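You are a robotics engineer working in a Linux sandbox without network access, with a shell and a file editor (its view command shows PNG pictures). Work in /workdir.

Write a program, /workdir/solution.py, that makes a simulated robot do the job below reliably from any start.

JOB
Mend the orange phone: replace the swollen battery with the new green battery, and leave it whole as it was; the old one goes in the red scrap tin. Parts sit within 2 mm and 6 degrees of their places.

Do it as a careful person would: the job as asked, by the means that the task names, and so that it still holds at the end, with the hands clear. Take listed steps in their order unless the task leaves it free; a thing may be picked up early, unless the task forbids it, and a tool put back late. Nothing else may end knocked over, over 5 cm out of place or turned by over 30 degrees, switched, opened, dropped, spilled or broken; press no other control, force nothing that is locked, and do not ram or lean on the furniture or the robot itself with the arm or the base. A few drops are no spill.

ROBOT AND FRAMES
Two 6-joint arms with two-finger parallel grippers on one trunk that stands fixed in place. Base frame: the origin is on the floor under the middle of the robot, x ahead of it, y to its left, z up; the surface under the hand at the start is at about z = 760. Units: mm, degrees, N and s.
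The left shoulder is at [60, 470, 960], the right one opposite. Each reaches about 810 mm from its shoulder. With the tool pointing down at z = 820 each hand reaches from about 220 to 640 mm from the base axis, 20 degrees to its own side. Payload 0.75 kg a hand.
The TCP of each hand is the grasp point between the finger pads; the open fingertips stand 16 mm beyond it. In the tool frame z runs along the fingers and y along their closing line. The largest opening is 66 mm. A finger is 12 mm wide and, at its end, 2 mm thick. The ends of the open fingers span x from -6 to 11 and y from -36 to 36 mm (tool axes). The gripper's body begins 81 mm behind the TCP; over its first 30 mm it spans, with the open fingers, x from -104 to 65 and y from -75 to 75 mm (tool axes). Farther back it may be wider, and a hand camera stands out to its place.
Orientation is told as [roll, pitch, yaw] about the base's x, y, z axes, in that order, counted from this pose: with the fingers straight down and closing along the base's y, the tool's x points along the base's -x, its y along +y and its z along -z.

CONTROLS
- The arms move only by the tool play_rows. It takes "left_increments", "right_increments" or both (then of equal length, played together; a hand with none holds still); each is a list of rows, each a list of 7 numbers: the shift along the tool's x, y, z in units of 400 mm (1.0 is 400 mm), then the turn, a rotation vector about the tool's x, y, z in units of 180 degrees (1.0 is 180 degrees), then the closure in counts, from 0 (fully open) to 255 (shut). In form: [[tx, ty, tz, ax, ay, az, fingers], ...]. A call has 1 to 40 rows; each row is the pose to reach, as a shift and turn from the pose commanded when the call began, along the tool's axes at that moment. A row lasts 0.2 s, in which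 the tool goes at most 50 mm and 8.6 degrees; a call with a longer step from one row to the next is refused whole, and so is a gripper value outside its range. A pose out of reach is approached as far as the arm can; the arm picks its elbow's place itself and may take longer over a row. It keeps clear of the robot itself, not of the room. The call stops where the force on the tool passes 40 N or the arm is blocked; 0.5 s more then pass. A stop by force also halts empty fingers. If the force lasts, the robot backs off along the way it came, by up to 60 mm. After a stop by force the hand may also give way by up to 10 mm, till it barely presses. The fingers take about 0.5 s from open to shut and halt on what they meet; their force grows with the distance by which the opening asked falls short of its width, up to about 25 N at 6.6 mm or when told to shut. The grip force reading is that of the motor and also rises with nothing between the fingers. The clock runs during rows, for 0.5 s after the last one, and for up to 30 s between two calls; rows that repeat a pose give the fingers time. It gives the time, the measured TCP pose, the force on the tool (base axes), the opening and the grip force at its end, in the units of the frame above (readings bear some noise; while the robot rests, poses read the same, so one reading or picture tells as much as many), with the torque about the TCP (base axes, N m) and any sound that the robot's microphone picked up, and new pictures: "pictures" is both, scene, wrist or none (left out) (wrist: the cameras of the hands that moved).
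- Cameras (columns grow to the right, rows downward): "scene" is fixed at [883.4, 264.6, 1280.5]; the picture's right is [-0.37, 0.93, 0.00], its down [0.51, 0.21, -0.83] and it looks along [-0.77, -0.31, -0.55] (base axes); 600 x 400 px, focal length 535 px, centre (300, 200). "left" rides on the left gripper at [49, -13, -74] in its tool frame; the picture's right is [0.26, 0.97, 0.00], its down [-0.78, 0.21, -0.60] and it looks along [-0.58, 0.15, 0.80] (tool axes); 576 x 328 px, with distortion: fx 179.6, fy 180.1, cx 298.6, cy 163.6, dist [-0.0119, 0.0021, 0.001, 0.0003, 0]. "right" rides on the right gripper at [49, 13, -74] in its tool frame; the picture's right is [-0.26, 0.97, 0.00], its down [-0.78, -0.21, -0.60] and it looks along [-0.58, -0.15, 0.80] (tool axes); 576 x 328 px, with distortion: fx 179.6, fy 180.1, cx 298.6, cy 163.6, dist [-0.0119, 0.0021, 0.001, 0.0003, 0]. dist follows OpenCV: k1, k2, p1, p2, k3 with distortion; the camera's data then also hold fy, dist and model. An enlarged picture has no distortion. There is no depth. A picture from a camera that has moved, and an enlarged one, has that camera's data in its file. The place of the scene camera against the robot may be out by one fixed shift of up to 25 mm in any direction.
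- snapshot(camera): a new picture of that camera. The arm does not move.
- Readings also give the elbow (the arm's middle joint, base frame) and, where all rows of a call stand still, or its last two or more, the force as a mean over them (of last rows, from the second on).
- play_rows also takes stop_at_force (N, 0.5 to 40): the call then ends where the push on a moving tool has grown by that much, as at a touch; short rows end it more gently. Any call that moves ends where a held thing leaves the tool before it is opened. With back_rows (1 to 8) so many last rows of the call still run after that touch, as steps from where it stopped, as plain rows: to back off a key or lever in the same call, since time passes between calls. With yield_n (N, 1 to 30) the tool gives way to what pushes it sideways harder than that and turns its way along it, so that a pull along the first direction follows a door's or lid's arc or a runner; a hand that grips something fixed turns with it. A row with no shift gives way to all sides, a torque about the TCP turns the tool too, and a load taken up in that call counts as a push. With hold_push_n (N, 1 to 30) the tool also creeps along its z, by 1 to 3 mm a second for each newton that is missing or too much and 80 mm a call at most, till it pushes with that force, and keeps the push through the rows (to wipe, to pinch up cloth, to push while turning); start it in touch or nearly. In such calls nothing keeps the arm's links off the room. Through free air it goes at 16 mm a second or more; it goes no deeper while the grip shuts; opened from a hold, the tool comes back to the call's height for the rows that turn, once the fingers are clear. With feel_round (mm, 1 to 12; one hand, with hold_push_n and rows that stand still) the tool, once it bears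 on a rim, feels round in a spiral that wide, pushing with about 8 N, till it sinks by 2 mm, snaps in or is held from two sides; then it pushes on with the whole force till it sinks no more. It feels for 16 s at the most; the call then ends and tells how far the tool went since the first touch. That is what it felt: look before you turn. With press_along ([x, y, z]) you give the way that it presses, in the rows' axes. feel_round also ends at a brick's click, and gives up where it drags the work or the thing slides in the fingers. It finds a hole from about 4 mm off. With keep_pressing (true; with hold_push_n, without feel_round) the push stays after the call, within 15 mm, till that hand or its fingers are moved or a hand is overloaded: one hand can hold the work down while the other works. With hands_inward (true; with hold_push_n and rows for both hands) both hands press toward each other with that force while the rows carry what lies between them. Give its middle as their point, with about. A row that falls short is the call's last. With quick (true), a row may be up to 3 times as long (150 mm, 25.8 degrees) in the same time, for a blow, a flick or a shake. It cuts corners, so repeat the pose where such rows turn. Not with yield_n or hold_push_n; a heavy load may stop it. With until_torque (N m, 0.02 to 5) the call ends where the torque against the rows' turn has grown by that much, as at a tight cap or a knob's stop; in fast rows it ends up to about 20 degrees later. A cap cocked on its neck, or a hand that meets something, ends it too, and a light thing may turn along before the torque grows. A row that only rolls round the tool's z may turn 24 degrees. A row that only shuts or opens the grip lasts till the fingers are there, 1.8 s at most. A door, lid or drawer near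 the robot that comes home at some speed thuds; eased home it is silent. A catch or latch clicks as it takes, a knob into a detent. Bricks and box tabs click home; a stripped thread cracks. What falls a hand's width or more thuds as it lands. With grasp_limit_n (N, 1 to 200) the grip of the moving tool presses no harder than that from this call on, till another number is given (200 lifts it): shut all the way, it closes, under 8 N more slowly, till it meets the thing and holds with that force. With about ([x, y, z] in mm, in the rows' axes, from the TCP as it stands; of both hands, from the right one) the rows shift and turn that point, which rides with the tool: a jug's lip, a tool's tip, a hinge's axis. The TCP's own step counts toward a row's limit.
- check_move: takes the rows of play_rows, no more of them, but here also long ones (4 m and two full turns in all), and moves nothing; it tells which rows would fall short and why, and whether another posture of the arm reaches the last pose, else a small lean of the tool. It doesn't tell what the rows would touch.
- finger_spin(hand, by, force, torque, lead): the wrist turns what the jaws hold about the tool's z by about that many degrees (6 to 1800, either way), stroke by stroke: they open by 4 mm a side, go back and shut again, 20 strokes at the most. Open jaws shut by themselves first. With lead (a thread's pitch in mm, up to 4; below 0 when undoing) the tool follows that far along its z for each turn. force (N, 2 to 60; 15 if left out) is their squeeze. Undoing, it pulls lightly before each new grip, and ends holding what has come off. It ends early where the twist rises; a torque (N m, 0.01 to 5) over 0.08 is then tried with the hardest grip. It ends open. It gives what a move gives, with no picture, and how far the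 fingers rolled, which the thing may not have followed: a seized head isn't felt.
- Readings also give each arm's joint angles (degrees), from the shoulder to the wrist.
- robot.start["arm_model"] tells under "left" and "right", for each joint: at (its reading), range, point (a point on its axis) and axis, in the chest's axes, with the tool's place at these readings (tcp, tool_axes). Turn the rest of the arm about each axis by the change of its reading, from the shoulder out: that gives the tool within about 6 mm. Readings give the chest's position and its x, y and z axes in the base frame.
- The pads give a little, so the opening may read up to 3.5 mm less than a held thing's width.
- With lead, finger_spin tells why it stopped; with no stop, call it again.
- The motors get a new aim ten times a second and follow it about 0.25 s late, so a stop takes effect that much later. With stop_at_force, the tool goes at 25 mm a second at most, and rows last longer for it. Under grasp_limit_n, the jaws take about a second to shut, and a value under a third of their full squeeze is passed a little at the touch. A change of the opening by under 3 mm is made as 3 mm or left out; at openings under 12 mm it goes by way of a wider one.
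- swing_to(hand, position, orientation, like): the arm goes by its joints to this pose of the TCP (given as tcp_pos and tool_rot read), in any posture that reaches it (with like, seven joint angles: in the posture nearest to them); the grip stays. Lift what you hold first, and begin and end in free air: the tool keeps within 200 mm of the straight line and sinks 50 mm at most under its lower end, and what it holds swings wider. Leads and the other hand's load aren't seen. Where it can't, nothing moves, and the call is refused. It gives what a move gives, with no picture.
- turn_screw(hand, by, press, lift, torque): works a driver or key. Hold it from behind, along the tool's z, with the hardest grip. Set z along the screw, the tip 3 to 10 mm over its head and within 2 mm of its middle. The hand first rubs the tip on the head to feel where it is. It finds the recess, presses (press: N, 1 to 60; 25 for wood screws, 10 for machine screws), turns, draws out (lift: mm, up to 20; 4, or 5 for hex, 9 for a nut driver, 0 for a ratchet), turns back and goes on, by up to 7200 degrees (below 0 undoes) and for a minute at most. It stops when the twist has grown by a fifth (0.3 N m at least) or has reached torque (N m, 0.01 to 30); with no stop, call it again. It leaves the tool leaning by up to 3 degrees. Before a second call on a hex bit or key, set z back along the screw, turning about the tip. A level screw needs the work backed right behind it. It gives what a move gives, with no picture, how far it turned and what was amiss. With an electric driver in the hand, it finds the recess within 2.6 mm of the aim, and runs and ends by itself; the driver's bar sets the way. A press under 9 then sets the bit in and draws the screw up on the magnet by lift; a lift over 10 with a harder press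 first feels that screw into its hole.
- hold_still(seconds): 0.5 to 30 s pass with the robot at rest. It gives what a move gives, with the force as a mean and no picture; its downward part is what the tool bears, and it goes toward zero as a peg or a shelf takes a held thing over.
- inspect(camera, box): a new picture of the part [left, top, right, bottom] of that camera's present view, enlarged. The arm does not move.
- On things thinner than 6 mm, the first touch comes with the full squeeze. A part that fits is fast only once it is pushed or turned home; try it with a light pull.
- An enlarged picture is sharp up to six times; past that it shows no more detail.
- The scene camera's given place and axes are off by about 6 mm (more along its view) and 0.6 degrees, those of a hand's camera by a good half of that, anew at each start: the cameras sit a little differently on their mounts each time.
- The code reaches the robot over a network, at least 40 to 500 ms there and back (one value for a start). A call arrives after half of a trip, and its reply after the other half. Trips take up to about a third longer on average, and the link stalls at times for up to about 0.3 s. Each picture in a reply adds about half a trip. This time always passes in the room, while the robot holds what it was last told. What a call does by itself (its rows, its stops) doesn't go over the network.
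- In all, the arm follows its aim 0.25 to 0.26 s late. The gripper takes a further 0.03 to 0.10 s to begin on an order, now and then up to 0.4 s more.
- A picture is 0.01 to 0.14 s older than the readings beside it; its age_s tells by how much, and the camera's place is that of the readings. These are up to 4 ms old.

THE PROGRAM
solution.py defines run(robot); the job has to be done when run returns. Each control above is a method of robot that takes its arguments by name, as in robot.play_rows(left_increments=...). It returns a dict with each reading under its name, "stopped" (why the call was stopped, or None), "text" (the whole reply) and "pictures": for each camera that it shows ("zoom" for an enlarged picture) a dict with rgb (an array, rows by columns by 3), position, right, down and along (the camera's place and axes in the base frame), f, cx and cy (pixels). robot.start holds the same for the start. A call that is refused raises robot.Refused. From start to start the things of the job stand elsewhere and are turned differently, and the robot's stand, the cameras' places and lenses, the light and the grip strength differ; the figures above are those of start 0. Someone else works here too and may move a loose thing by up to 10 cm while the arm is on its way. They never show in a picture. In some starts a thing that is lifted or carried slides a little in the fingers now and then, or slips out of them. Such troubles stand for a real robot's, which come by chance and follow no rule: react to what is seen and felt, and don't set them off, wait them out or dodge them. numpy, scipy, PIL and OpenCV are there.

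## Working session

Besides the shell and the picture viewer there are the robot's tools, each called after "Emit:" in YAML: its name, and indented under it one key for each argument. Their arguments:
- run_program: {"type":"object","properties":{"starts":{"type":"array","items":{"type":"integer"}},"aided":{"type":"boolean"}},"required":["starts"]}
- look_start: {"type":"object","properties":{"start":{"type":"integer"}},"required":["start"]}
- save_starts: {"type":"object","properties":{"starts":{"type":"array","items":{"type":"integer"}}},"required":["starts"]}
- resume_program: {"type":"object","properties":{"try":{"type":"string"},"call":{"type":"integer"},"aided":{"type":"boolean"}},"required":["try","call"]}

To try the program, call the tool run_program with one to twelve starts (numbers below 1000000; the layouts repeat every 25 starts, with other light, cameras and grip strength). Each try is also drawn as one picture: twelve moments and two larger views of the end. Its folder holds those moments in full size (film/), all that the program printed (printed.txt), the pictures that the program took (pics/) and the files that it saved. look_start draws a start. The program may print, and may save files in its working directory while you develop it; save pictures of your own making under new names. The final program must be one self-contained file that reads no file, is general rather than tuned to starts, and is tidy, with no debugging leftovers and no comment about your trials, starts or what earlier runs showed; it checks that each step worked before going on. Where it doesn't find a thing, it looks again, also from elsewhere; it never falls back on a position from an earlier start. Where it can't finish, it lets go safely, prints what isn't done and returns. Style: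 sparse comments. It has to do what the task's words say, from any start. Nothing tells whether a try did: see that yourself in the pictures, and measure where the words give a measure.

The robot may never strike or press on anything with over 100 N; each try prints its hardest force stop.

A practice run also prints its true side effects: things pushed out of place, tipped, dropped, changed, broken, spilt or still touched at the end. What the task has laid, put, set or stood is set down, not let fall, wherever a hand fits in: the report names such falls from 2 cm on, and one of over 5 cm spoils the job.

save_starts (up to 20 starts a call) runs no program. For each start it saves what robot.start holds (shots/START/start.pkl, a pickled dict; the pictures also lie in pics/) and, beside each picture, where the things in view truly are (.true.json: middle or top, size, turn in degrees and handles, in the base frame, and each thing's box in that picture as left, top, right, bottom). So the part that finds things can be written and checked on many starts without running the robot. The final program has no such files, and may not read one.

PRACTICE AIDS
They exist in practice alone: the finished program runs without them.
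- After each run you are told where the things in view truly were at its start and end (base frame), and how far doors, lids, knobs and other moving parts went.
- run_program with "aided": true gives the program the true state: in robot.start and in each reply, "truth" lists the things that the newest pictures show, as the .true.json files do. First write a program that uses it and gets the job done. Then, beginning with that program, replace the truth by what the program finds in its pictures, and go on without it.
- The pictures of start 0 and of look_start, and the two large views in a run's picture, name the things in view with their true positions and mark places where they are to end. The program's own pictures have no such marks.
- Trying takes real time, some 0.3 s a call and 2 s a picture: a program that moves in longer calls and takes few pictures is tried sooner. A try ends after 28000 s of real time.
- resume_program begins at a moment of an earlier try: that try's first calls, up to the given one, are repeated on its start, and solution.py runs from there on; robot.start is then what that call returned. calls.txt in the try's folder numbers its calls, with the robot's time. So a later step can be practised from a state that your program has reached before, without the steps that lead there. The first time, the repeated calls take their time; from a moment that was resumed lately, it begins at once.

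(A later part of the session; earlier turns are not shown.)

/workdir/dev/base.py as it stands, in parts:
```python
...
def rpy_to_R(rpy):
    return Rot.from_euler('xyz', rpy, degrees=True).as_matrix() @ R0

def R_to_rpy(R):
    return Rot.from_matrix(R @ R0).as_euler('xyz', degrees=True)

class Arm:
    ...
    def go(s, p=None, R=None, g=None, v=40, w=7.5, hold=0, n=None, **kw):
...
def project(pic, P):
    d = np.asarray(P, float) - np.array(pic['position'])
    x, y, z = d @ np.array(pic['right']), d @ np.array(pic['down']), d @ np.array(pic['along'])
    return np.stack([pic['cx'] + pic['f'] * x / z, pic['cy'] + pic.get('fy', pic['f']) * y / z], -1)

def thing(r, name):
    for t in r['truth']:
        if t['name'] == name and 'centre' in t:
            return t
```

```bash
cd /workdir/runs/004_start0; ls . pics film; cat calls.txt; cut -c1-260 printed.txt | head -90
```

```text
.:
calls.txt
film
film.png
pics
printed.txt
solution.py

film:
00_0s.png
01_0s.png
02_4s.png
03_4s.png
04_4s.png
05_7s.png
06_7s.png
07_9s.png
08_9s.png
09_9s.png
10_10s.png
11_10s.png

pics:
000_left.json
000_left.png
000_right.json
000_right.png
000_scene.json
000_scene.png
001_zoom.json
001_zoom.png
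003_right.json
003_right.png
003_scene.json
003_scene.png
004_zoom.json
004_zoom.png
005_right.json
005_right.png
005_scene.json
005_scene.png
006_zoom.json
006_zoom.png
007_right.json
007_right.png
007_scene.json
007_scene.png
008_zoom.json
008_zoom.png
1 0.2 s inspect
2 1.9 s play_rows
3 3.9 s play_rows
4 4.5 s inspect
5 6.5 s play_rows
6 7.2 s inspect
7 8.7 s play_rows
8 9.3 s inspect
<class 'list'> [{'name': 'orange phone', 'centre': [422.0, 54.0, 767.0], 'size': [48.0, 112.0, 14.0], 'yaw': -109.0, 'tilt': 0, 'foot_top_z': [760.0, 774.0]}, {'name': 'new green battery', 'centre': [419.0, -75.0, 779.0], 'size': [34.0, 53.0, 5.0], 'yaw': -59.
{'position': array([ 883.4,  264.6, 1280.5]), 'right': array([-0.3739,  0.9275,  0.    ]), 'down': array([ 0.5116,  0.2063, -0.8341]), 'along': array([-0.7736, -0.3119, -0.5516]), 'f': 2672.8, 'cx': 390.0, 'cy': -360.0, 'age_s': 0.076} (400, 600, 3)
5.00 times; it has an f, cx and cy of its own
left cmd [ 262.   273.2 1089.4] [ 0.8  0.4 -0.2] 0 -> at [ 261.5  271.2 1088.5] [0.7, 0.7, -0.1] F [ 1.6 -2.1  2.2] open 66.0 0.1 None t 1.9
right cmd [422.  54. 900.] [  0.   0. -19.] 0 -> at [374.3  10.6 950.6] [-0.1, 0.2, -12.8] F [-1.3 -2.3 -0.7] open 66.0 0.1 None t 3.9
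time_s: 3.9
left_tcp_pos: [261.3, 271.4, 1088.2]
left_tool_rot: [0.7, 0.8, -0.1]
left_ft_force: [2.0, -1.8, 2.3]
left_torque: [0.05, 0.03, -0.03]
left_opening: 66.0
left_finger_force: 0.1
left_joint angles: [44.6, -13.6, 0.0, 99.3, 0.0, 95.4, 44.5]
left_elbow: [51.0, 478.9, 1266.1]
right_tcp_pos: [374.3, 10.6, 950.6]
right_tool_rot: [-0.1, 0.2, -12.8]
right_ft_force: [-1.3, -2.3, -0.7]
right_torque: [0.01, -0.07, 0.0]
right_opening: 66.0
right_finger_force: 0.1
right_joint angles: [56.8, 58.6, 0.0, 15.0, 0.2, 106.6, 69.5]
right_elbow: [217.0, -230.0, 1066.0]
right hand out of reach, approached as far as the arm can: row 5 (row 5: the arm is stretched; short by 8.0 mm and 1.0 degrees)
right joints allow a turn about the tool's z of: [100.0, -240.0]
chest position: [-0.2, 0.0, 959.9]
chest axes: [[1.0, 0.0, 0.0], [0.0, 1.0, 0.0], [0.0, 0.0, 1.0]]
[{'name': 'orange phone', 'centre': [422.0, 54.0, 767.0], 'size': [48.0, 112.0, 14.0], 'yaw': -109.0, 'tilt': 0, 'foot_top_z': [760.0, 774.0]}, {'name': 'new green battery', 'centre': [419.0, -75.0, 779.0], 'size': [34.0, 53.0, 5.0], 'yaw': -59.0, 'tilt': 0, '
{'position': array([ 330.5,   34.5, 1025.9]), 'right': array([ 4.643e-01,  8.856e-01, -1.000e-04]), 'down': array([ 0.712 , -0.3732,  0.5948]), 'along': array([ 0.5268, -0.2762, -0.8039]), 'f': 483.7, 'cx': 172.4, 'cy': 352.2, 'age_s': 0.018} (326, 576, 3)
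right cmd [422.  54. 830.] [  0.   0. -19.] 0 -> at [372.8   7.2 865. ] [-1.6, 0.7, -13.0] F [4.4 7.3 0. ] open 66.0 0.1 None t 6.5
time_s: 6.5
left_tcp_pos: [261.2, 271.4, 1088.2]
left_tool_rot: [0.7, 0.8, -0.1]
left_ft_force: [3.2, -1.9, 1.9]
left_mean force: [1.71, -2.11, 1.55]
left_torque: [0.04, -0.01, -0.01]
left_opening: 66.0
left_finger_force: 0.0
left_joint angles: [44.6, -13.6, 0.0, 99.3, 0.0, 95.4, 44.5]
left_elbow: [51.0, 478.9, 1266.1]
right_tcp_pos: [372.8, 7.2, 865.0]
right_tool_rot: [-1.6, 0.7, -13.0]
right_ft_force: [4.4, 7.3, 0.0]
right_mean force: [4.54, 6.82, -0.66]
right_torque: [-0.07, 0.04, 0.01]
right_opening: 66.0
right_finger_force: 0.1
right_joint angles: [56.7, 53.9, 0.0, 40.7, 0.2, 87.1, 69.6]
right_elbow: [212.1, -238.0, 1089.0]
right joints allow a turn about the tool's z of: [100.0, -240.0]
chest position: [-0.2, 0.0, 959.9]
chest axes: [[1.0, 0.0, 0.0], [0.0, 1.0, 0.0], [0.0, 0.0, 1.0]]
[{'name': 'orange phone', 'centre': [422.0, 54.0, 767.0], 'size': [48.0, 112.0, 14.0], 'yaw': -109.0, 'tilt': 0, 'foot_top_z': [760.0, 774.0]}, {'name': 'new green battery', 'centre': [419.0, -75.0, 779.0], 'size': [34.0, 53.0, 5.0], 'yaw': -59.0, 'tilt': 0, '
{'position': array([330. ,  32.9, 941. ]), 'right': array([ 0.4661,  0.8843, -0.0276]), 'down': array([ 0.7203, -0.3611,  0.5922]), 'along': array([ 0.5137, -0.296 , -0.8053]), 'f': 289.4, 'cx': 180.5, 'cy': 236.6, 'age_s': 0.044} (326, 576, 3)
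right cmd [422.  54. 830.] [  0.  35. -19.] 0 -> at [376.1   7.2 881.5] [0.0, 16.3, -13.2] F [-2.1 -1.9 -0.9] open 66.0 0.1 None t 8.7
time_s: 8.7
left_tcp_pos: [261.2, 271.4, 1088.2]
left_tool_rot: [0.7, 0.8, -0.1]
left_ft_force: [2.6, -2.8, 1.5]
left_torque: [0.03, 0.03, 0.02]
left_opening: 66.0
left_finger_force: 0.0
left_joint angles: [44.6, -13.6, 0.0, 99.3, 0.0, 95.4, 44.5]
left_elbow: [51.0, 478.9, 1266.1]
right_tcp_pos: [376.1, 7.2, 881.5]
right_tool_rot: [0.0, 16.3, -13.2]
right_ft_force: [-2.1, -1.9, -0.9]
right_torque: [0.07, -0.07, -0.06]
right_opening: 66.0
right_finger_force: 0.1
right_joint angles: [51.4, 64.8, 0.0, 17.6, 15.2, 104.3, 67.5]
right_elbow: [244.9, -238.2, 1033.9]
right hand out of reach, approached as far as the arm can: row 3 (row 3: joint 2 at its end (1 is at the shoulder); short by 1.0 mm and 4.0 degrees)
right joints allow a turn about the tool's z of: [100.0, -240.0]
chest position: [-0.2, 0.0, 959.9]
chest axes: [[1.0, 0.0, 0.0], [0.0, 1.0, 0.0], [0.0, 0.0, 1.0]]
[{'name': 'orange phone', 'centre': [422.0, 54.0, 767.0], 'size': [48.0, 112.0, 14.0], 'yaw': -109.0, 'tilt': 0, 'foot_top_z': [760.0, 774.0]}, {'name': 'new green battery', 'centre': [419.0, -75.0, 779.0], 'size': [34.0, 53.0, 5.0], 'yaw': -59.0, 'tilt': 0, '
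{'position': array([354.4,  26.2, 967.6]), 'right': array([ 0.4595,  0.8854, -0.0703]), 'down': array([ 0.8409, -0.4081,  0.3556]), 'along': array([ 0.2861, -0.2225, -0.932 ]), 'f': 289.8, 'cx': 185.4, 'cy': 202.4, 'age_s': 0.046} (326, 576, 3)
```

View /workdir/runs/004_start0/film.png

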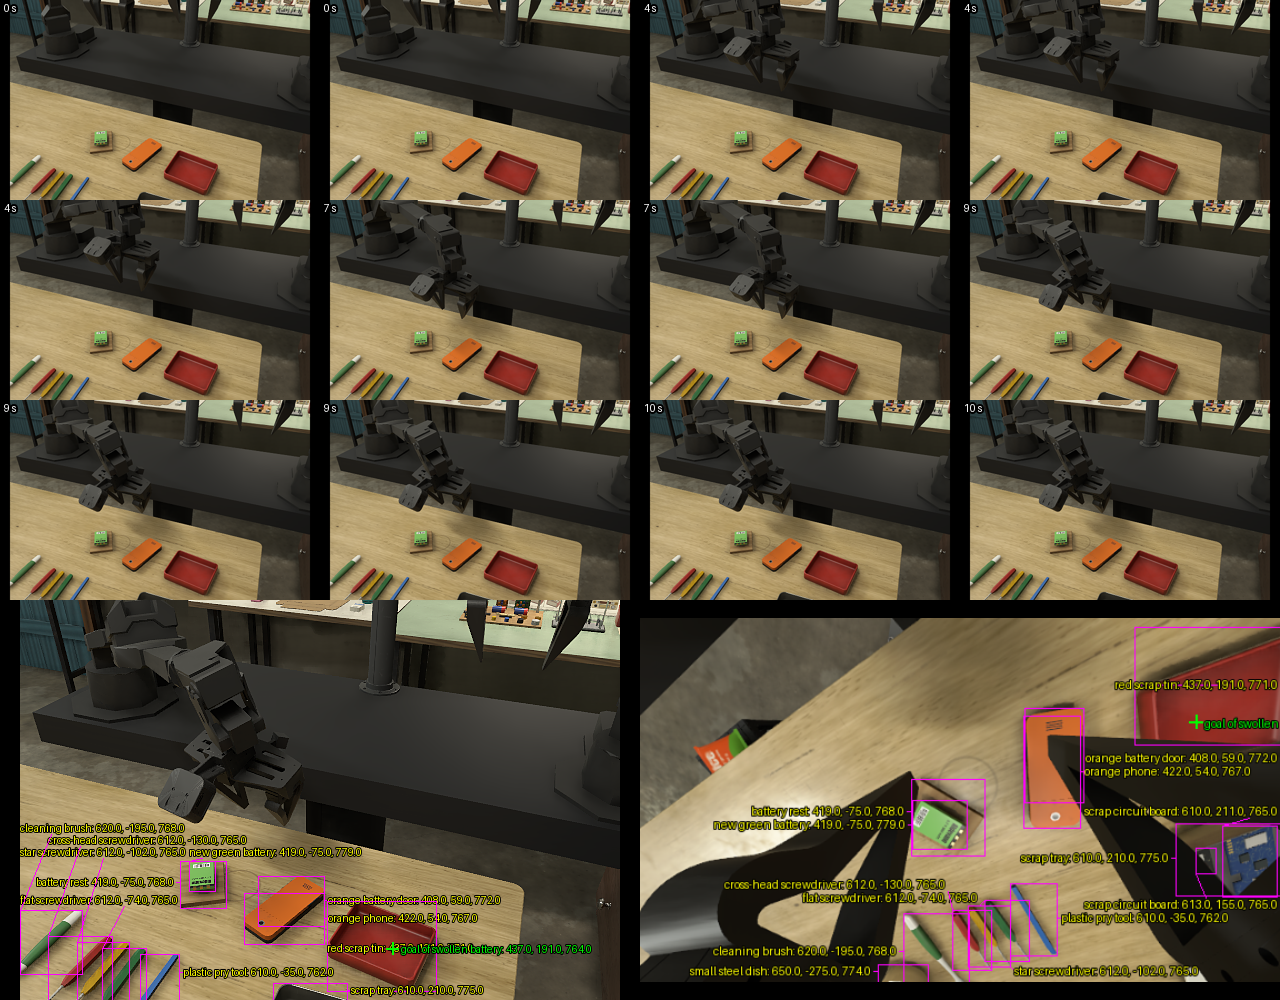

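```bash
cd /workdir/runs/004_start0/pics; python3 -c "
import cv2,numpy as np
a=cv2.imread('001_zoom.png');b=cv2.imread('006_zoom.png');c=cv2.imread('004_zoom.png')
m=np.zeros((730,1200,3),np.uint8);m[:400,:600]=a;m[:326,600:1176]=b;m[400:726,:576]=c
cv2.imwrite('/workdir/pics/m.png',m)"
```

```text
(no output)
```

View /workdir/pics/m.png

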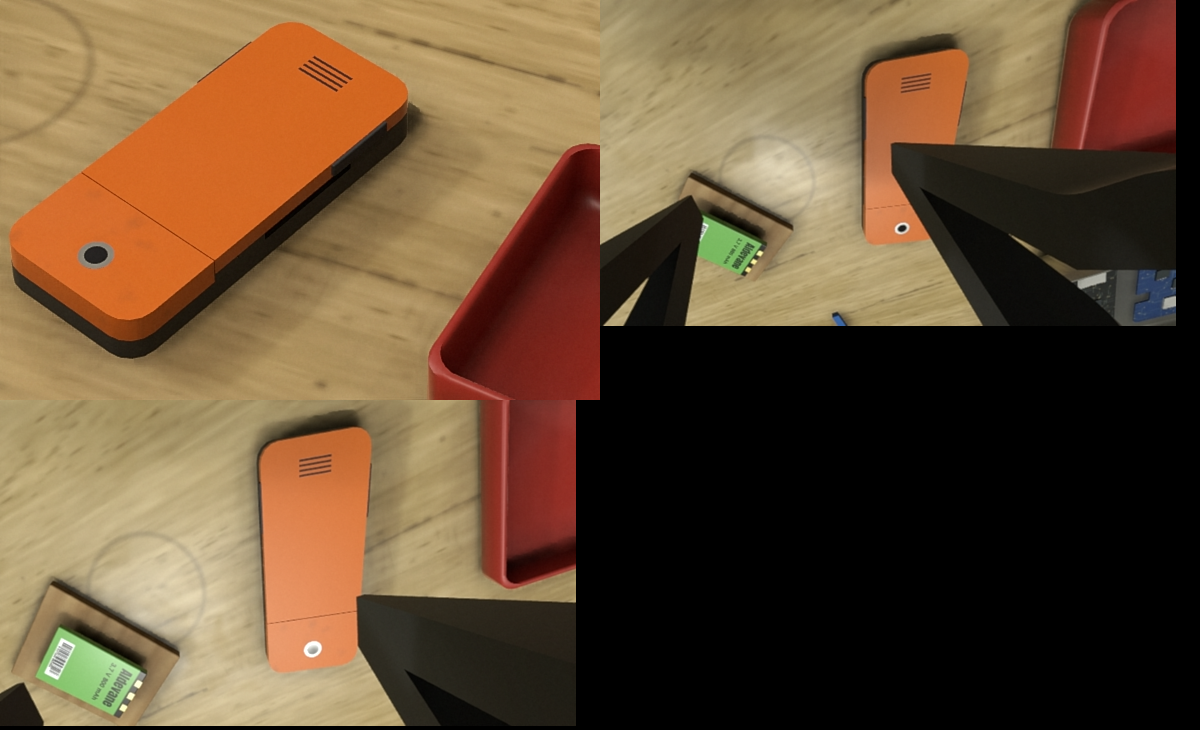

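```bash
cd /workdir; cat > dev/kin.py <<'EOF'
import sys; sys.path.insert(0,'/workdir/dev')
from base import *
import pickle
def fk(m, q):
    R=np.eye(3); t=np.zeros(3)
    for a,p,ax,qq in zip(m['at'],m['point'],m['axis'],q):
        ax=np.array(ax); n=np.linalg.norm(ax)
        if n<0.5: continue
        Ri=Rot.from_rotvec(ax/n*np.radians(qq-a)).as_matrix(); p=np.array(p)
        t=t+R@(p-Ri@p); R=R@Ri
    return R@np.array(m['tcp'])+t+[0,0,960], R@np.array(m['tool_axes']).T
if __name__=='__main__':
    d=pickle.load(open('/workdir/shots/0/start.pkl','rb'))
    for side in ('left','right'):
        m=d['arm_model'][side]
        print(side)
        for q in ([0]*7,[0,0,0,90,0,0,0],[0,0,0,90,0,90,0],[30,0,0,90,0,90,0],[0,0,0,90,0,90,30],[0,0,0,90,30,90,0],[0,70,0,2,0,0,0]):
            p,R=fk(m,q); print(q,np.round(p,1),np.round(R_to_rpy(R),1), np.round(R[:,2],3))
        P=np.array(m['point']); print(np.linalg.norm(np.diff(P,axis=0),axis=1), np.linalg.norm(P[5]-m['tcp']))
    p,R=fk(d['arm_model']['right'],[51.4, 64.8, 0.0, 17.6, 15.2, 104.3, 67.5]); print(p,R_to_rpy(R))
EOF
python3 dev/kin.py
cat > dev/e1.py <<'EOF'
def zoom(robot, cam, pic, P, mm):
    u, v = project(pic, P)
    d = (np.asarray(P) - pic['position']) @ np.array(pic['along'])
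    h = max(mm * pic['f'] / d, 48)
    H, W = pic['rgb'].shape[:2]
    u = np.clip(u, h, W - h); v = np.clip(v, h * H / W, H - h * H / W)
    return robot.inspect(camera=cam, box=[int(u - h), int(v - h * H / W), int(u + h), int(v + h * H / W)])

def run(robot):
    st = robot.start
    ph = thing(st, 'orange phone'); c = np.array(ph['centre'])
    L = Arm(robot, 'left', st); Rr = Arm(robot, 'right', st)
    Rr.go(Rr.cp + [0, -150, 0])
    yaw = ph['yaw'] + 90
    a = np.array([np.cos(np.radians(yaw)), np.sin(np.radians(yaw)), 0])
    b = np.array([-a[1], a[0], 0])
    for p, rpy, tgt in ((c + [0, 0, 100], [0, 0, yaw], c), (c - 25 * a + [0, 0, 40], [0, 0, yaw], c), (c - 60 * a + [0, 0, 35], [0, -25, yaw], c - 50 * a),
                   (c - 20 * a + b * 35 + [0, 0, 35], [0, -25, yaw - 80], c - 20 * a + 24 * b),
                   (c - 20 * a + b * 45 + [0, 0, 35], [0, -45, yaw - 80], c - 20 * a + 24 * b)):
        r = L.go(p, rpy_to_R(rpy), hold=3, pictures='both')
        pic = r['pictures']['left']
        print([l for l in r['text'].split('\n') if 'reach' in l or 'left_joint' in l])
        zoom(robot, 'left', pic, tgt, 60)
EOF
cat dev/base.py dev/e1.py > solution.py
```

```text
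left
[0, 0, 0, 0, 0, 0, 0] [ 119.3  470.  1759.9] [-180.    0.  180.] [-0.001  0.     1.   ]
[0, 0, 0, 90, 0, 0, 0] [ 619.4  470.  1260.2] [-133.4  -89.9  133.4] [1.    0.    0.001]
[0, 0, 0, 90, 0, 90, 0] [ 419.6  470.  1060.2] [ 0. -0.  0.] [ 0.001  0.    -1.   ]
[30, 0, 0, 90, 0, 90, 0] [ 371.4  290.2 1060.2] [  0.  -0. -30.] [ 0.001 -0.    -1.   ]
[0, 0, 0, 90, 0, 90, 30] [ 419.6  470.  1060.2] [-0. -0. 30.] [ 0.001  0.    -1.   ]
[0, 0, 0, 90, 30, 90, 0] [ 419.6  370.1 1087. ] [-30.   -0.    0.1] [ 0.001 -0.5   -0.866]
[0, 70, 0, 2, 0, 0, 0] [ 837.6  470.  1161.3] [-179.9  -72.   179.8] [0.951 0.    0.31 ]
[ 48.           0.         305.84881886 200.06911306  99.97389659
 104.81378726] 199.82452301957335
right
[0, 0, 0, 0, 0, 0, 0] [ 119.5 -470.  1759.8] [-180.    0. -180.] [-0.001  0.     1.   ]
[0, 0, 0, 90, 0, 0, 0] [ 619.3 -470.1 1260.1] [ 141.8  -89.9 -141.8] [ 1.    -0.     0.001]
[0, 0, 0, 90, 0, 90, 0] [ 419.6 -470.1 1060.3] [-0. -0. -0.] [ 0.001 -0.    -1.   ]
[30, 0, 0, 90, 0, 90, 0] [ 371.5 -290.2 1060.3] [-0. -0. 30.] [ 0.001  0.    -1.   ]
[0, 0, 0, 90, 0, 90, 30] [ 419.6 -470.1 1060.3] [ -0.  -0. -30.] [ 0.001 -0.    -1.   ]
[0, 0, 0, 90, 30, 90, 0] [ 419.6 -370.2 1087.1] [30.  -0.  -0.1] [ 0.001  0.5   -0.866]
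[0, 70, 0, 2, 0, 0, 0] [ 837.6 -470.1 1161.1] [ 179.9  -72.  -179.9] [ 0.951 -0.     0.31 ]
[ 48.1          0.         305.87074067 200.01662431 100.00424991
 104.71413467] 199.72636280671617
[376.02082134   7.03115592 881.89019772] [ -0.0383857   16.29908403 -13.24473029]
```

Emit:
run_program:
  starts: [0]
  aided: true

```text
start 0: the program ran to its end; ended at 18 s after 11 calls; force stops 0; side effects: none; picture: runs/005_start0/film.png
truly, at the start (base frame, mm): orange phone middle [422.0, 54.0, 767.0], turned -109.0 degrees; new green battery middle [419.0, -75.0, 779.0], turned -59.0 degrees; orange battery door middle [408.0, 59.0, 772.0], turned -109.0 degrees; red scrap tin top [437.0, 191.0, 764.0], turned -97.0 degrees; battery rest middle [419.0, -75.0, 768.0], turned -59.0 degrees; red scrap tin middle [437.0, 191.0, 771.0], turned -97.0 degrees; star screwdriver middle [612.0, -102.0, 765.0], turned 1.0 degrees; flat screwdriver middle [612.0, -74.0, 765.0], turned 4.0 degrees; cross-head screwdriver middle [612.0, -130.0, 765.0], turned -2.0 degrees
truly, at the end (base frame, mm): orange phone middle [422.0, 54.0, 767.0], turned -109.0 degrees; new green battery middle [419.0, -75.0, 779.0], turned -59.0 degrees; orange battery door middle [408.0, 59.0, 772.0], turned -109.0 degrees; red scrap tin top [437.0, 191.0, 764.0], turned -97.0 degrees; red scrap tin middle [437.0, 191.0, 771.0], turned -97.0 degrees; battery rest middle [419.0, -75.0, 768.0], turned -59.0 degrees; scrap tray middle [610.0, 210.0, 775.0], turned -87.0 degrees; plastic pry tool middle [610.0, -35.0, 762.0], turned 2.0 degrees; flat screwdriver middle [612.0, -74.0, 765.0], turned 4.0 degrees; star screwdriver middle [612.0, -102.0, 765.0],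 turned 1.0 degrees; cross-head screwdriver middle [612.0, -130.0, 765.0], turned -2.0 degrees; cleaning brush middle [620.0, -195.0, 768.0], turned 0.0 degrees; kitchen scale middle [850.0, 200.0, 769.0], turned -90.0 degrees; small steel dish middle [650.0, -275.0, 774.0], turned -90.0 degrees; loudspeaker middle [720.0, -230.0, 762.0], turned -90.0 degrees
truly, parts that move: kitchen scale tare button slides from 0 (shut) to 2 (open) mm: -0 at the start, -0 to -0 on the way, -0 at the end
right cmd [ 273.1 -242.1 1057.4] [-0.8  0.5  0.1] 0 -> at [ 271.3 -239.9 1055.7] [-0.9, 0.8, 0.0] F [1.7 1.4 1.4] open 66.0 0.1 None t 1.5
left cmd [422.  54. 867.] [  0.   0. -19.] 0 -> at [417.7  53.8 867.5] [0.2, 0.3, -19.0] F [-3.3  4.  -0.7] open 66.0 0.0 None t 4.5
['left_joint angles: [49.3, 45.7, 0.0, 55.9, 0.0, 78.9, 30.3]']
left cmd [398.4  62.1 807. ] [  0.   0. -19.] 0 -> at [398.1  60.2 807.9] [-0.1, 0.0, -19.1] F [ 1.6 -1.8  0.3] open 66.0 0.0 None t 7.1
['left_joint angles: [50.4, 45.6, 0.0, 67.9, 0.2, 66.5, 31.2]']
left cmd [365.3  73.5 802. ] [  0. -25. -19.] 0 -> at [363.6  73.8 793.7] [0.9, -24.1, -19.4] F [ 2.2 -3.4 -0.8] open 66.0 0.2 None t 10.0
['left_joint angles: [58.8, 33.2, 0.0, 99.3, -30.2, 32.7, 63.0]']
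left cmd [414.5  93.6 802. ] [  0. -25. -99.] 0 -> at [412.3  93.5 803.7] [0.1, -25.2, -99.1] F [-3.1  1.4  0.5] open 66.0 0.1 None t 14.4
['left_joint angles: [38.7, 36.9, 0.0, 89.9, 31.6, 44.6, -81.5]']
left cmd [417.7 103.1 802. ] [  0. -45. -99.] 0 -> at [420.2  99.2 806.5] [1.0, -45.3, -99.8] F [ 0.1 -0.3  0.8] open 66.0 0.1 None t 17.1
['left_joint angles: [31.2, 38.2, 0.0, 96.6, 65.0, 46.2, -116.2]']
```

```bash
cd /workdir; cat > dev/mont.py <<'EOF'
import sys,cv2,numpy as np,glob,os
# usage: mont.py run cols name1 name2 ...   (names are globs in pics/)
run=sorted(glob.glob('/workdir/runs/'+sys.argv[1]+'*'))[-1]; cols=int(sys.argv[2])
fs=[]
for g in sys.argv[3:]:
    fs+=sorted(glob.glob(f'{run}/pics/{g}.png')) or sorted(glob.glob(f'{run}/{g}.png'))
ims=[cv2.imread(f) for f in fs]
W=max(i.shape[1] for i in ims);H=max(i.shape[0] for i in ims)
rows=(len(ims)+cols-1)//cols
m=np.zeros((rows*H,cols*W,3),np.uint8)
for k,(f,i) in enumerate(zip(fs,ims)):
    y,x=k//cols*H,k%cols*W
    m[y:y+i.shape[0],x:x+i.shape[1]]=i
    cv2.putText(m,os.path.basename(f)[:-4],(x+4,y+14),0,0.5,(0,255,255),1)
cv2.imwrite('/workdir/pics/m.png',m); print(m.shape)
EOF
python3 dev/mont.py 005 2 '*zoom' 004_left
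```

```text
(984, 1152, 3)
```

View /workdir/pics/m.png

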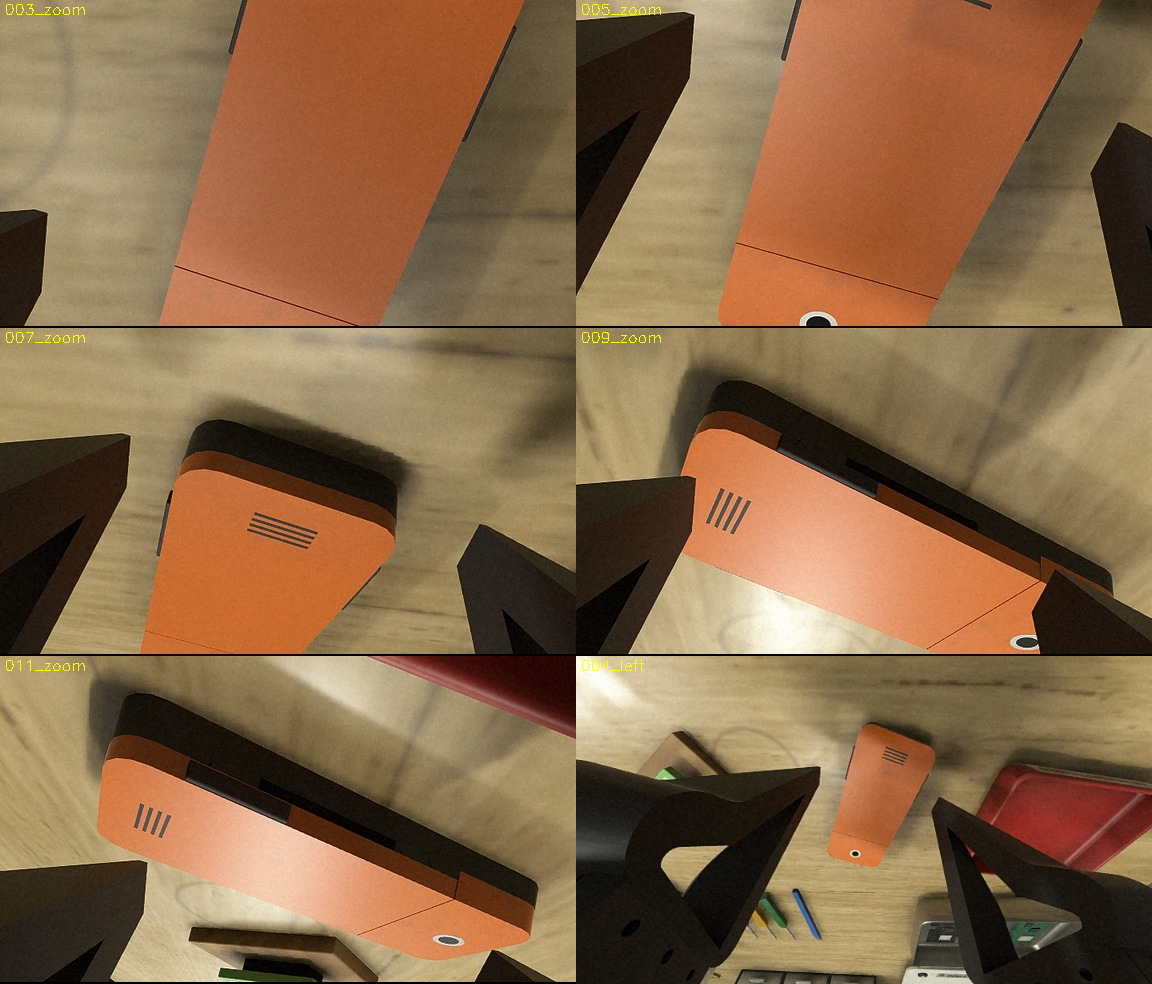

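```bash
cd /workdir; cat > dev/e1.py <<'EOF'
import pickle
def run(robot):
    st = robot.start
    L = Arm(robot, 'left', st); Rr = Arm(robot, 'right', st)
    L.go([350, 330, 900], rpy_to_R([0, 0, 0]))
    Rr.go([380, -330, 900], rpy_to_R([0, 0, 0]))
    out = []
    for A in (L, Rr):
        for g in (0, 64, 128, 192, 255):
            r = A.go(g=g, hold=4)
            z = robot.inspect(camera=A.side, box=[200, 80, 392, 190])
            out.append((A.side, g, A.open, A.p, A.R, z['pictures']['zoom']))
    pickle.dump(out, open('fing.pkl', 'wb'))
EOF
cat dev/base.py dev/e1.py > solution.py
```

```text
(no output)
```

Emit:
run_program:
  starts: [0]

```text
start 0: the program ran to its end; ended at 29 s after 22 calls; force stops 0; side effects: none; picture: runs/006_start0/film.png
truly, at the start (base frame, mm): orange phone middle [422.0, 54.0, 767.0], turned -109.0 degrees; new green battery middle [419.0, -75.0, 779.0], turned -59.0 degrees; orange battery door middle [408.0, 59.0, 772.0], turned -109.0 degrees; red scrap tin top [437.0, 191.0, 764.0], turned -97.0 degrees; battery rest middle [419.0, -75.0, 768.0], turned -59.0 degrees; red scrap tin middle [437.0, 191.0, 771.0], turned -97.0 degrees; star screwdriver middle [612.0, -102.0, 765.0], turned 1.0 degrees; flat screwdriver middle [612.0, -74.0, 765.0], turned 4.0 degrees; cross-head screwdriver middle [612.0, -130.0, 765.0], turned -2.0 degrees
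truly, at the end (base frame, mm): orange phone middle [422.0, 54.0, 767.0], turned -109.0 degrees; new green battery middle [419.0, -75.0, 779.0], turned -59.0 degrees; orange battery door middle [408.0, 59.0, 772.0], turned -109.0 degrees; red scrap tin top [437.0, 191.0, 764.0], turned -97.0 degrees; red scrap tin middle [437.0, 191.0, 771.0], turned -97.0 degrees; battery rest middle [419.0, -75.0, 768.0], turned -59.0 degrees; cleaning brush middle [620.0, -195.0, 768.0], turned 0.0 degrees; scrap circuit board middle [607.0, 267.0, 765.0], turned -87.0 degrees; black test lead middle [660.0, -382.0, 765.0]; scrap tray middle [610.0, 210.0, 775.0], turned -87.0 degrees; scrap circuit board middle [610.0, 211.0, 765.0], turned -87.0 degrees; cross-head screwdriver middle [612.0, -130.0, 765.0], turned -2.0 degrees; star screwdriver middle [612.0, -102.0, 765.0], turned 1.0 degrees; scrap circuit board middle [613.0, 155.0, 765.0], turned -87.0 degrees; flat screwdriver middle [612.0, -74.0, 765.0], turned 4.0 degrees; plastic pry tool middle [610.0, -35.0, 762.0], turned 2.0 degrees
left cmd [350. 330. 900.] [0. 0. 0.] 0 -> at [350.1 328.2 905.3] [-0.4, -0.2, 0.1] F [ 0.  -0.5  2. ] open 66.0 0.1 None t 2.3
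right cmd [ 380. -330.  900.] [0. 0. 0.] 0 -> at [ 379.5 -328.7  904. ] [0.7, -0.3, 0.1] F [-1.2  0.1  1.4] open 66.0 0.1 None t 4.7
left cmd [350. 330. 900.] [0. 0. 0.] 0 -> at [349.7 328.2 904.8] [-0.4, -0.2, 0.0] F [ 0.6 -0.3  1.4] open 66.0 0.2 None t 6.5
left cmd [350. 330. 900.] [0. 0. 0.] 64 -> at [349.5 327.8 904.9] [-0.6, 0.0, 0.0] F [ 0.3 -0.3  2.4] open 49.0 0.0 None t 9.0
left cmd [350. 330. 900.] [0. 0. 0.] 128 -> at [349.7 327.4 904. ] [-0.7, -0.2, 0.0] F [ 1.3 -0.2  1.4] open 33.0 0.1 None t 11.4
left cmd [350. 330. 900.] [0. 0. 0.] 192 -> at [349.9 327.8 904. ] [-0.9, -0.1, 0.0] F [ 0.4 -0.8  0.9] open 16.0 0.1 None t 14.0
left cmd [350. 330. 900.] [0. 0. 0.] 255 -> at [350.1 328.5 904.2] [-0.6, -0.2, 0.0] F [-0.3  0.7  1.2] open 0.0 19.6 None t 16.5
right cmd [ 380. -330.  900.] [0. 0. 0.] 0 -> at [ 379.6 -328.3  902.9] [0.8, -0.3, 0.1] F [-0.7  0.1  1.7] open 66.0 0.0 None t 18.7
right cmd [ 380. -330.  900.] [0. 0. 0.] 64 -> at [ 379.2 -328.2  902.4] [0.8, -0.3, 0.1] F [0.6 1.3 1.7] open 49.0 0.0 None t 21.2
right cmd [ 380. -330.  900.] [0. 0. 0.] 128 -> at [ 379.  -328.3  902.2] [0.8, -0.3, 0.1] F [0.4 0.6 0.6] open 33.0 0.0 None t 23.6
right cmd [ 380. -330.  900.] [0. 0. 0.] 192 -> at [ 378.8 -328.4  902. ] [0.7, -0.3, 0.1] F [0.8 0.4 0.9] open 16.0 0.1 None t 26.3
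right cmd [ 380. -330.  900.] [0. 0. 0.] 255 -> at [ 378.8 -328.4  902. ] [0.7, -0.3, 0.1] F [ 0.8 -0.2  0.8] open 0.0 19.6 None t 28.8
```

```bash
cd /workdir; ls runs/006*; python3 dev/mont.py 006 3 '*zoom'
```

```text
calls.txt
film
film.png
fing.pkl
pics
printed.txt
solution.py
(1304, 1728, 3)
```

View /workdir/pics/m.png

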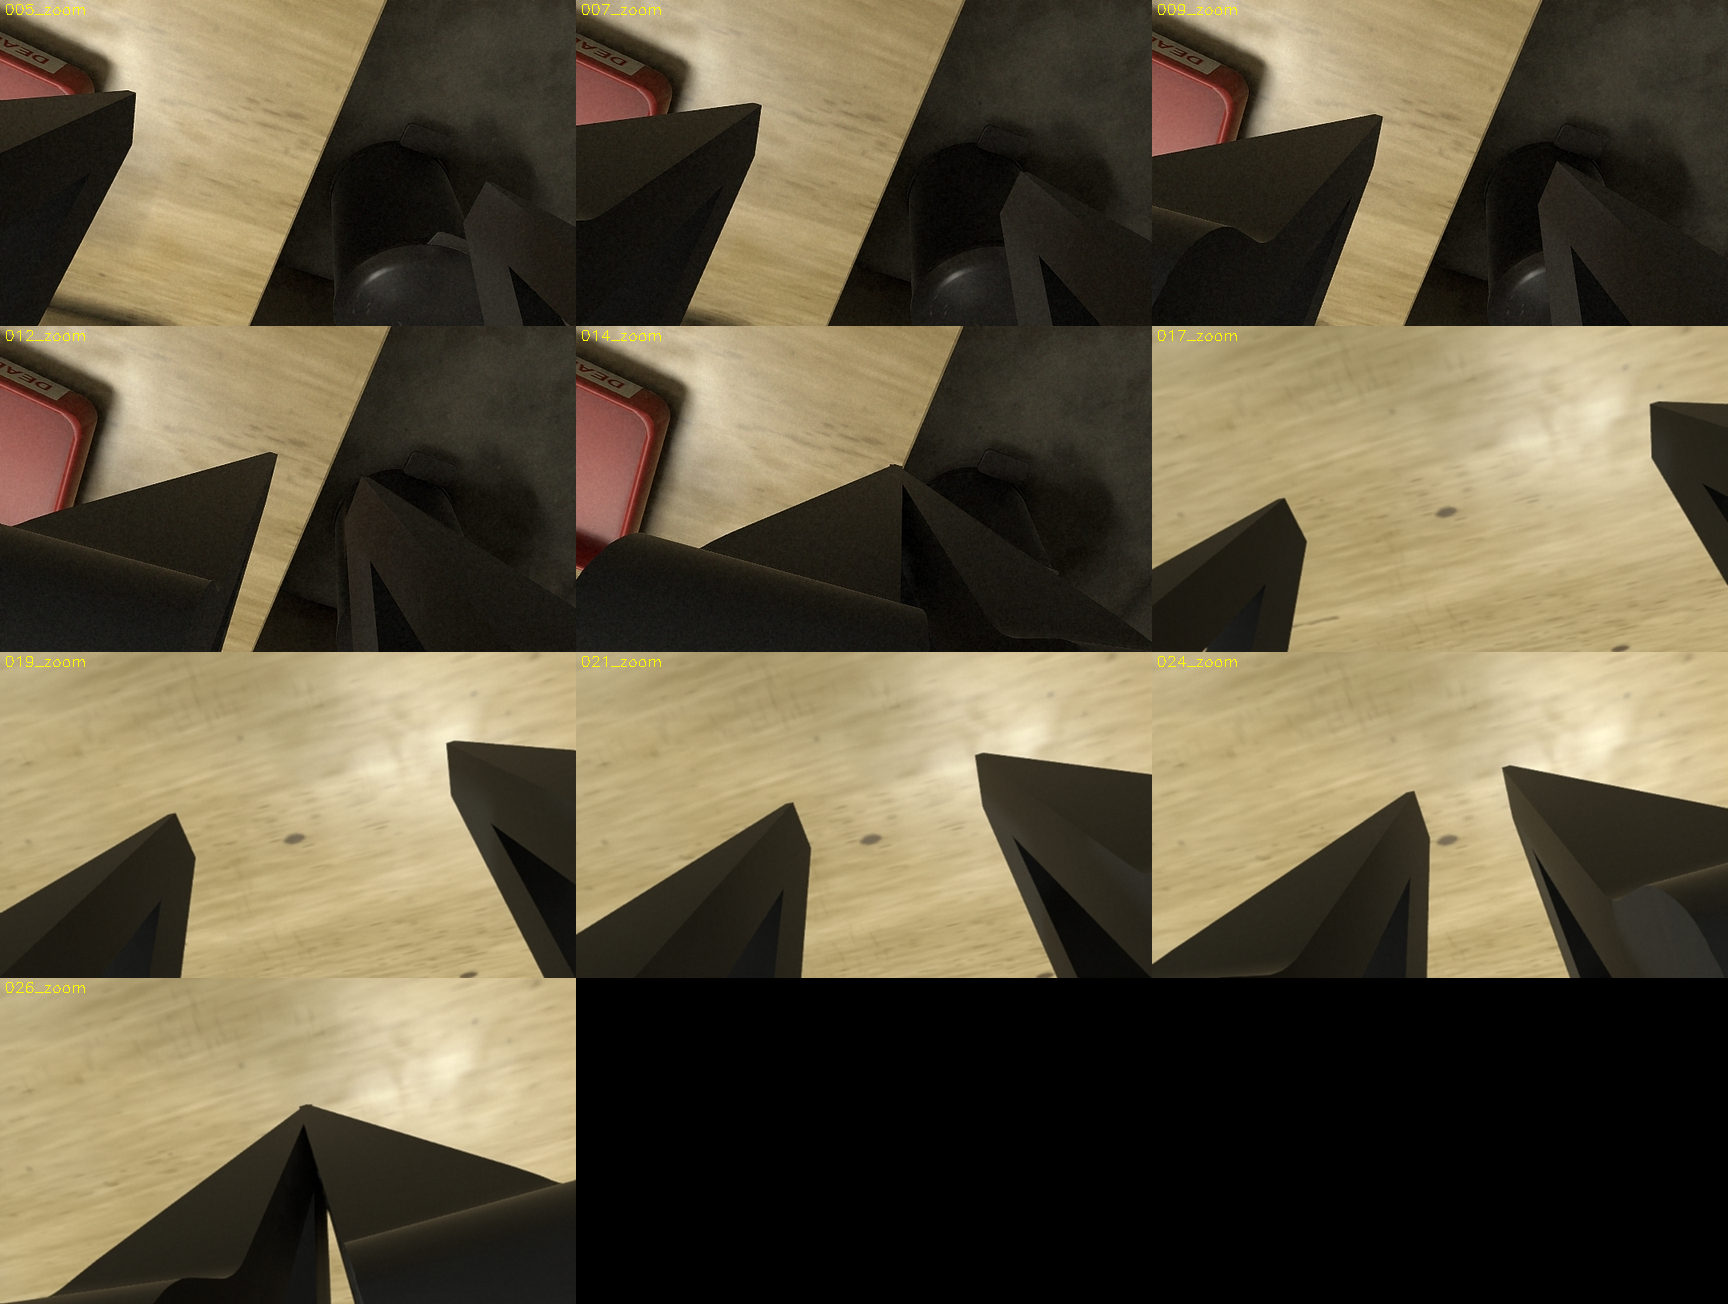

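```bash
cd /workdir; cat > dev/t1.py <<'EOF'
import sys; sys.path.insert(0,'/workdir/dev')
from base import *
import pickle
out=pickle.load(open('runs/006_start0/fing.pkl','rb'))
tracks={}
for side,g,op,p,R,z in out:
    print(side,g,op,z['f'],z['cx'],z['cy'], np.round(R.T@(z['position']-p),2), np.round(R.T@z['right'],4),np.round(R.T@z['down'],4), np.round(R.T@z['along'],4))
    gray=cv2.GaussianBlur(z['rgb'].astype(np.float32).mean(2),(0,0),0.7)
    up=cv2.resize(gray,None,fx=4,fy=4,interpolation=cv2.INTER_CUBIC)
    m=(up<105).astype(np.uint8)
    cs,_=cv2.findContours(m,cv2.RETR_EXTERNAL,cv2.CHAIN_APPROX_NONE)
    for c in cs:
        if cv2.contourArea(c)<16*3000: continue
        a=(cv2.approxPolyDP(c,4,True)[:,0]+0.5)/4-0.5
        a=a[(a[:,0]>3)&(a[:,0]<572)&(a[:,1]>3)&(a[:,1]<322)]
        if side=='right' or len(a)<12: print('   ',np.round(a,1).tolist())
EOF
python3 dev/t1.py
```

```text
left 0 66.0 531.0 295.8 248.4 [ 48.35 -13.11 -72.58] [ 0.2572  0.9664 -0.0013] [-0.775   0.2053 -0.5976] [-0.5773  0.1548  0.8018]
    [[346.9, 92.9], [326.9, 135.6], [318.1, 160.6]]
left 64 49.0 531.0 295.8 248.4 [ 48.2  -13.26 -72.37] [ 0.256   0.9666 -0.0011] [-0.7745  0.2044 -0.5987] [-0.5786  0.1542  0.801 ]
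    [[343.9, 102.9], [321.4, 153.1], [313.9, 174.6], [300.4, 203.1], [300.6, 205.6], [297.6, 208.6], [296.1, 216.6]]
left 128 33.0 531.0 295.8 248.4 [ 48.35 -12.89 -72.72] [ 0.2562  0.9665 -0.0021] [-0.7748  0.2042 -0.5983] [-0.5779  0.1549  0.8012]
    []
left 192 16.0 531.0 295.8 248.4 [ 48.37 -12.64 -72.49] [ 0.2562  0.9667 -0.0013] [-0.7749  0.2045 -0.5981] [-0.5779  0.1543  0.8014]
    []
left 255 0.0 531.0 295.8 248.4 [ 48.35 -12.96 -72.44] [ 2.570e-01  9.664e-01 -7.000e-04] [-0.7748  0.2056 -0.598 ] [-0.5777  0.1543  0.8015]
right 0 66.0 531.0 295.8 248.4 [ 48.78  13.34 -75.68] [-2.549e-01  9.670e-01 -9.000e-04] [-0.7755 -0.2049 -0.5973] [-0.5777 -0.1516  0.8021]
    [[132.4, 171.9], [122.1, 174.4], [154.4, 214.6]]
    [[499.4, 77.1], [497.6, 79.9], [499.6, 131.6], [508.6, 75.1]]
right 64 49.0 531.0 295.8 248.4 [ 48.68  13.14 -75.68] [-0.2548  0.9671 -0.0017] [-0.7748 -0.2051 -0.5981] [-0.5787 -0.151   0.8015]
    [[175.6, 161.4], [166.1, 162.9], [195.1, 204.9]]
    [[447.1, 90.9], [451.1, 143.1], [457.4, 88.9]]
right 128 33.0 531.0 295.8 248.4 [ 48.68  13.15 -75.78] [-0.2548  0.9671 -0.0013] [-0.7752 -0.205  -0.5977] [-0.5782 -0.1513  0.8018]
    [[216.9, 150.4], [207.9, 152.1], [234.6, 196.1]]
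    [[399.6, 102.9], [407.4, 156.1], [408.6, 100.9]]
right 192 16.0 531.0 295.8 248.4 [ 48.68  13.11 -75.8 ] [-0.2548  0.9671 -0.0026] [-0.7755 -0.2059 -0.5969] [-0.5777 -0.1501  0.8024]
    [[261.9, 139.4], [253.9, 140.4], [277.4, 187.6]]
    [[350.4, 115.6], [360.4, 164.9], [358.9, 113.4]]
right 255 0.0 531.0 295.8 248.4 [ 48.68  13.11 -75.8 ] [-0.2548  0.9671 -0.0026] [-0.7755 -0.2059 -0.5969] [-0.5777 -0.1501  0.8024]
    [[563.6, 205.1], [557.1, 204.1], [507.6, 186.4], [338.9, 136.1], [310.1, 126.1], [305.9, 126.1], [299.6, 128.1], [297.6, 132.1], [99.1, 279.1], [52.9, 315.6], [45.9, 319.1], [326.9, 245.9], [327.6, 234.6], [330.1, 239.4]]
```

```bash
cd /workdir; cat > dev/t1.py <<'EOF'
import numpy as np
from scipy.optimize import least_squares
C=np.array([48.7,13.15,-75.75]); Rc=np.array([[-0.2548,0.9671,-0.0013],[-0.7752,-0.205,-0.5977],[-0.5782,-0.1513,0.8018]])
ops=np.array([66,66*(1-64/255),66*(1-128/255),66*(1-192/255)])
T={'near-':(-1,[(132.4,171.9),(175.6,161.4),(216.9,150.4),(261.9,139.4)]),'near+':(1,[(499.4,77.1),(447.1,90.9),(399.6,102.9),(350.4,115.6)]),
'far-':(-1,[(154.4,214.6),(195.1,204.9),(234.6,196.1),(277.4,187.6)]),'far+':(1,[(499.6,131.6),(451.1,143.1),(407.4,156.1),(360.4,164.9)])}
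for o in (ops,np.array([66,49,33,16.])):
  for k,(s,uv) in T.items():
    def res(x):
        P=x+np.outer(o*s/2,[0,1,0]); d=(P-C)@Rc.T
        return (np.c_[295.8+531*d[:,0]/d[:,2],248.4+531*d[:,1]/d[:,2]]-np.array(uv)).ravel()
    r=least_squares(res,[0,0,16.]); print(k,np.round(r.x,2),np.round(r.fun,1))
EOF
python3 dev/t1.py
```

```text
near- [10.77  5.2  11.18] [ 0.3 -0.4 -1.  -0.2  0.7  0.2 -0.1  0.3]
near+ [11.47  4.98 10.81] [-0.2  1.   1.1 -0.2 -1.   0.   0.1 -0.8]
far- [ 0.79  5.13 11.43] [ 0.4  0.2 -0.6  0.7  0.6  0.1 -0.4 -1.1]
far+ [ 1.19  4.94 11.54] [ 0.   1.1  1.   0.6 -1.5 -1.7  0.4 -0. ]
near- [10.68  5.06 11.37] [ 0.1 -0.3 -0.2 -0.4 -0.   0.4  0.2  0.3]
near+ [11.39  5.09 11.  ] [ 0.1  0.9  0.2 -0.  -0.1 -0.2 -0.2 -0.7]
far- [ 0.69  5.   11.62] [ 0.1  0.3  0.1  0.6 -0.1  0.3 -0.2 -1.1]
far+ [ 1.09  5.04 11.72] [ 0.3  1.   0.2  0.8 -0.7 -1.9  0.2  0. ]
```

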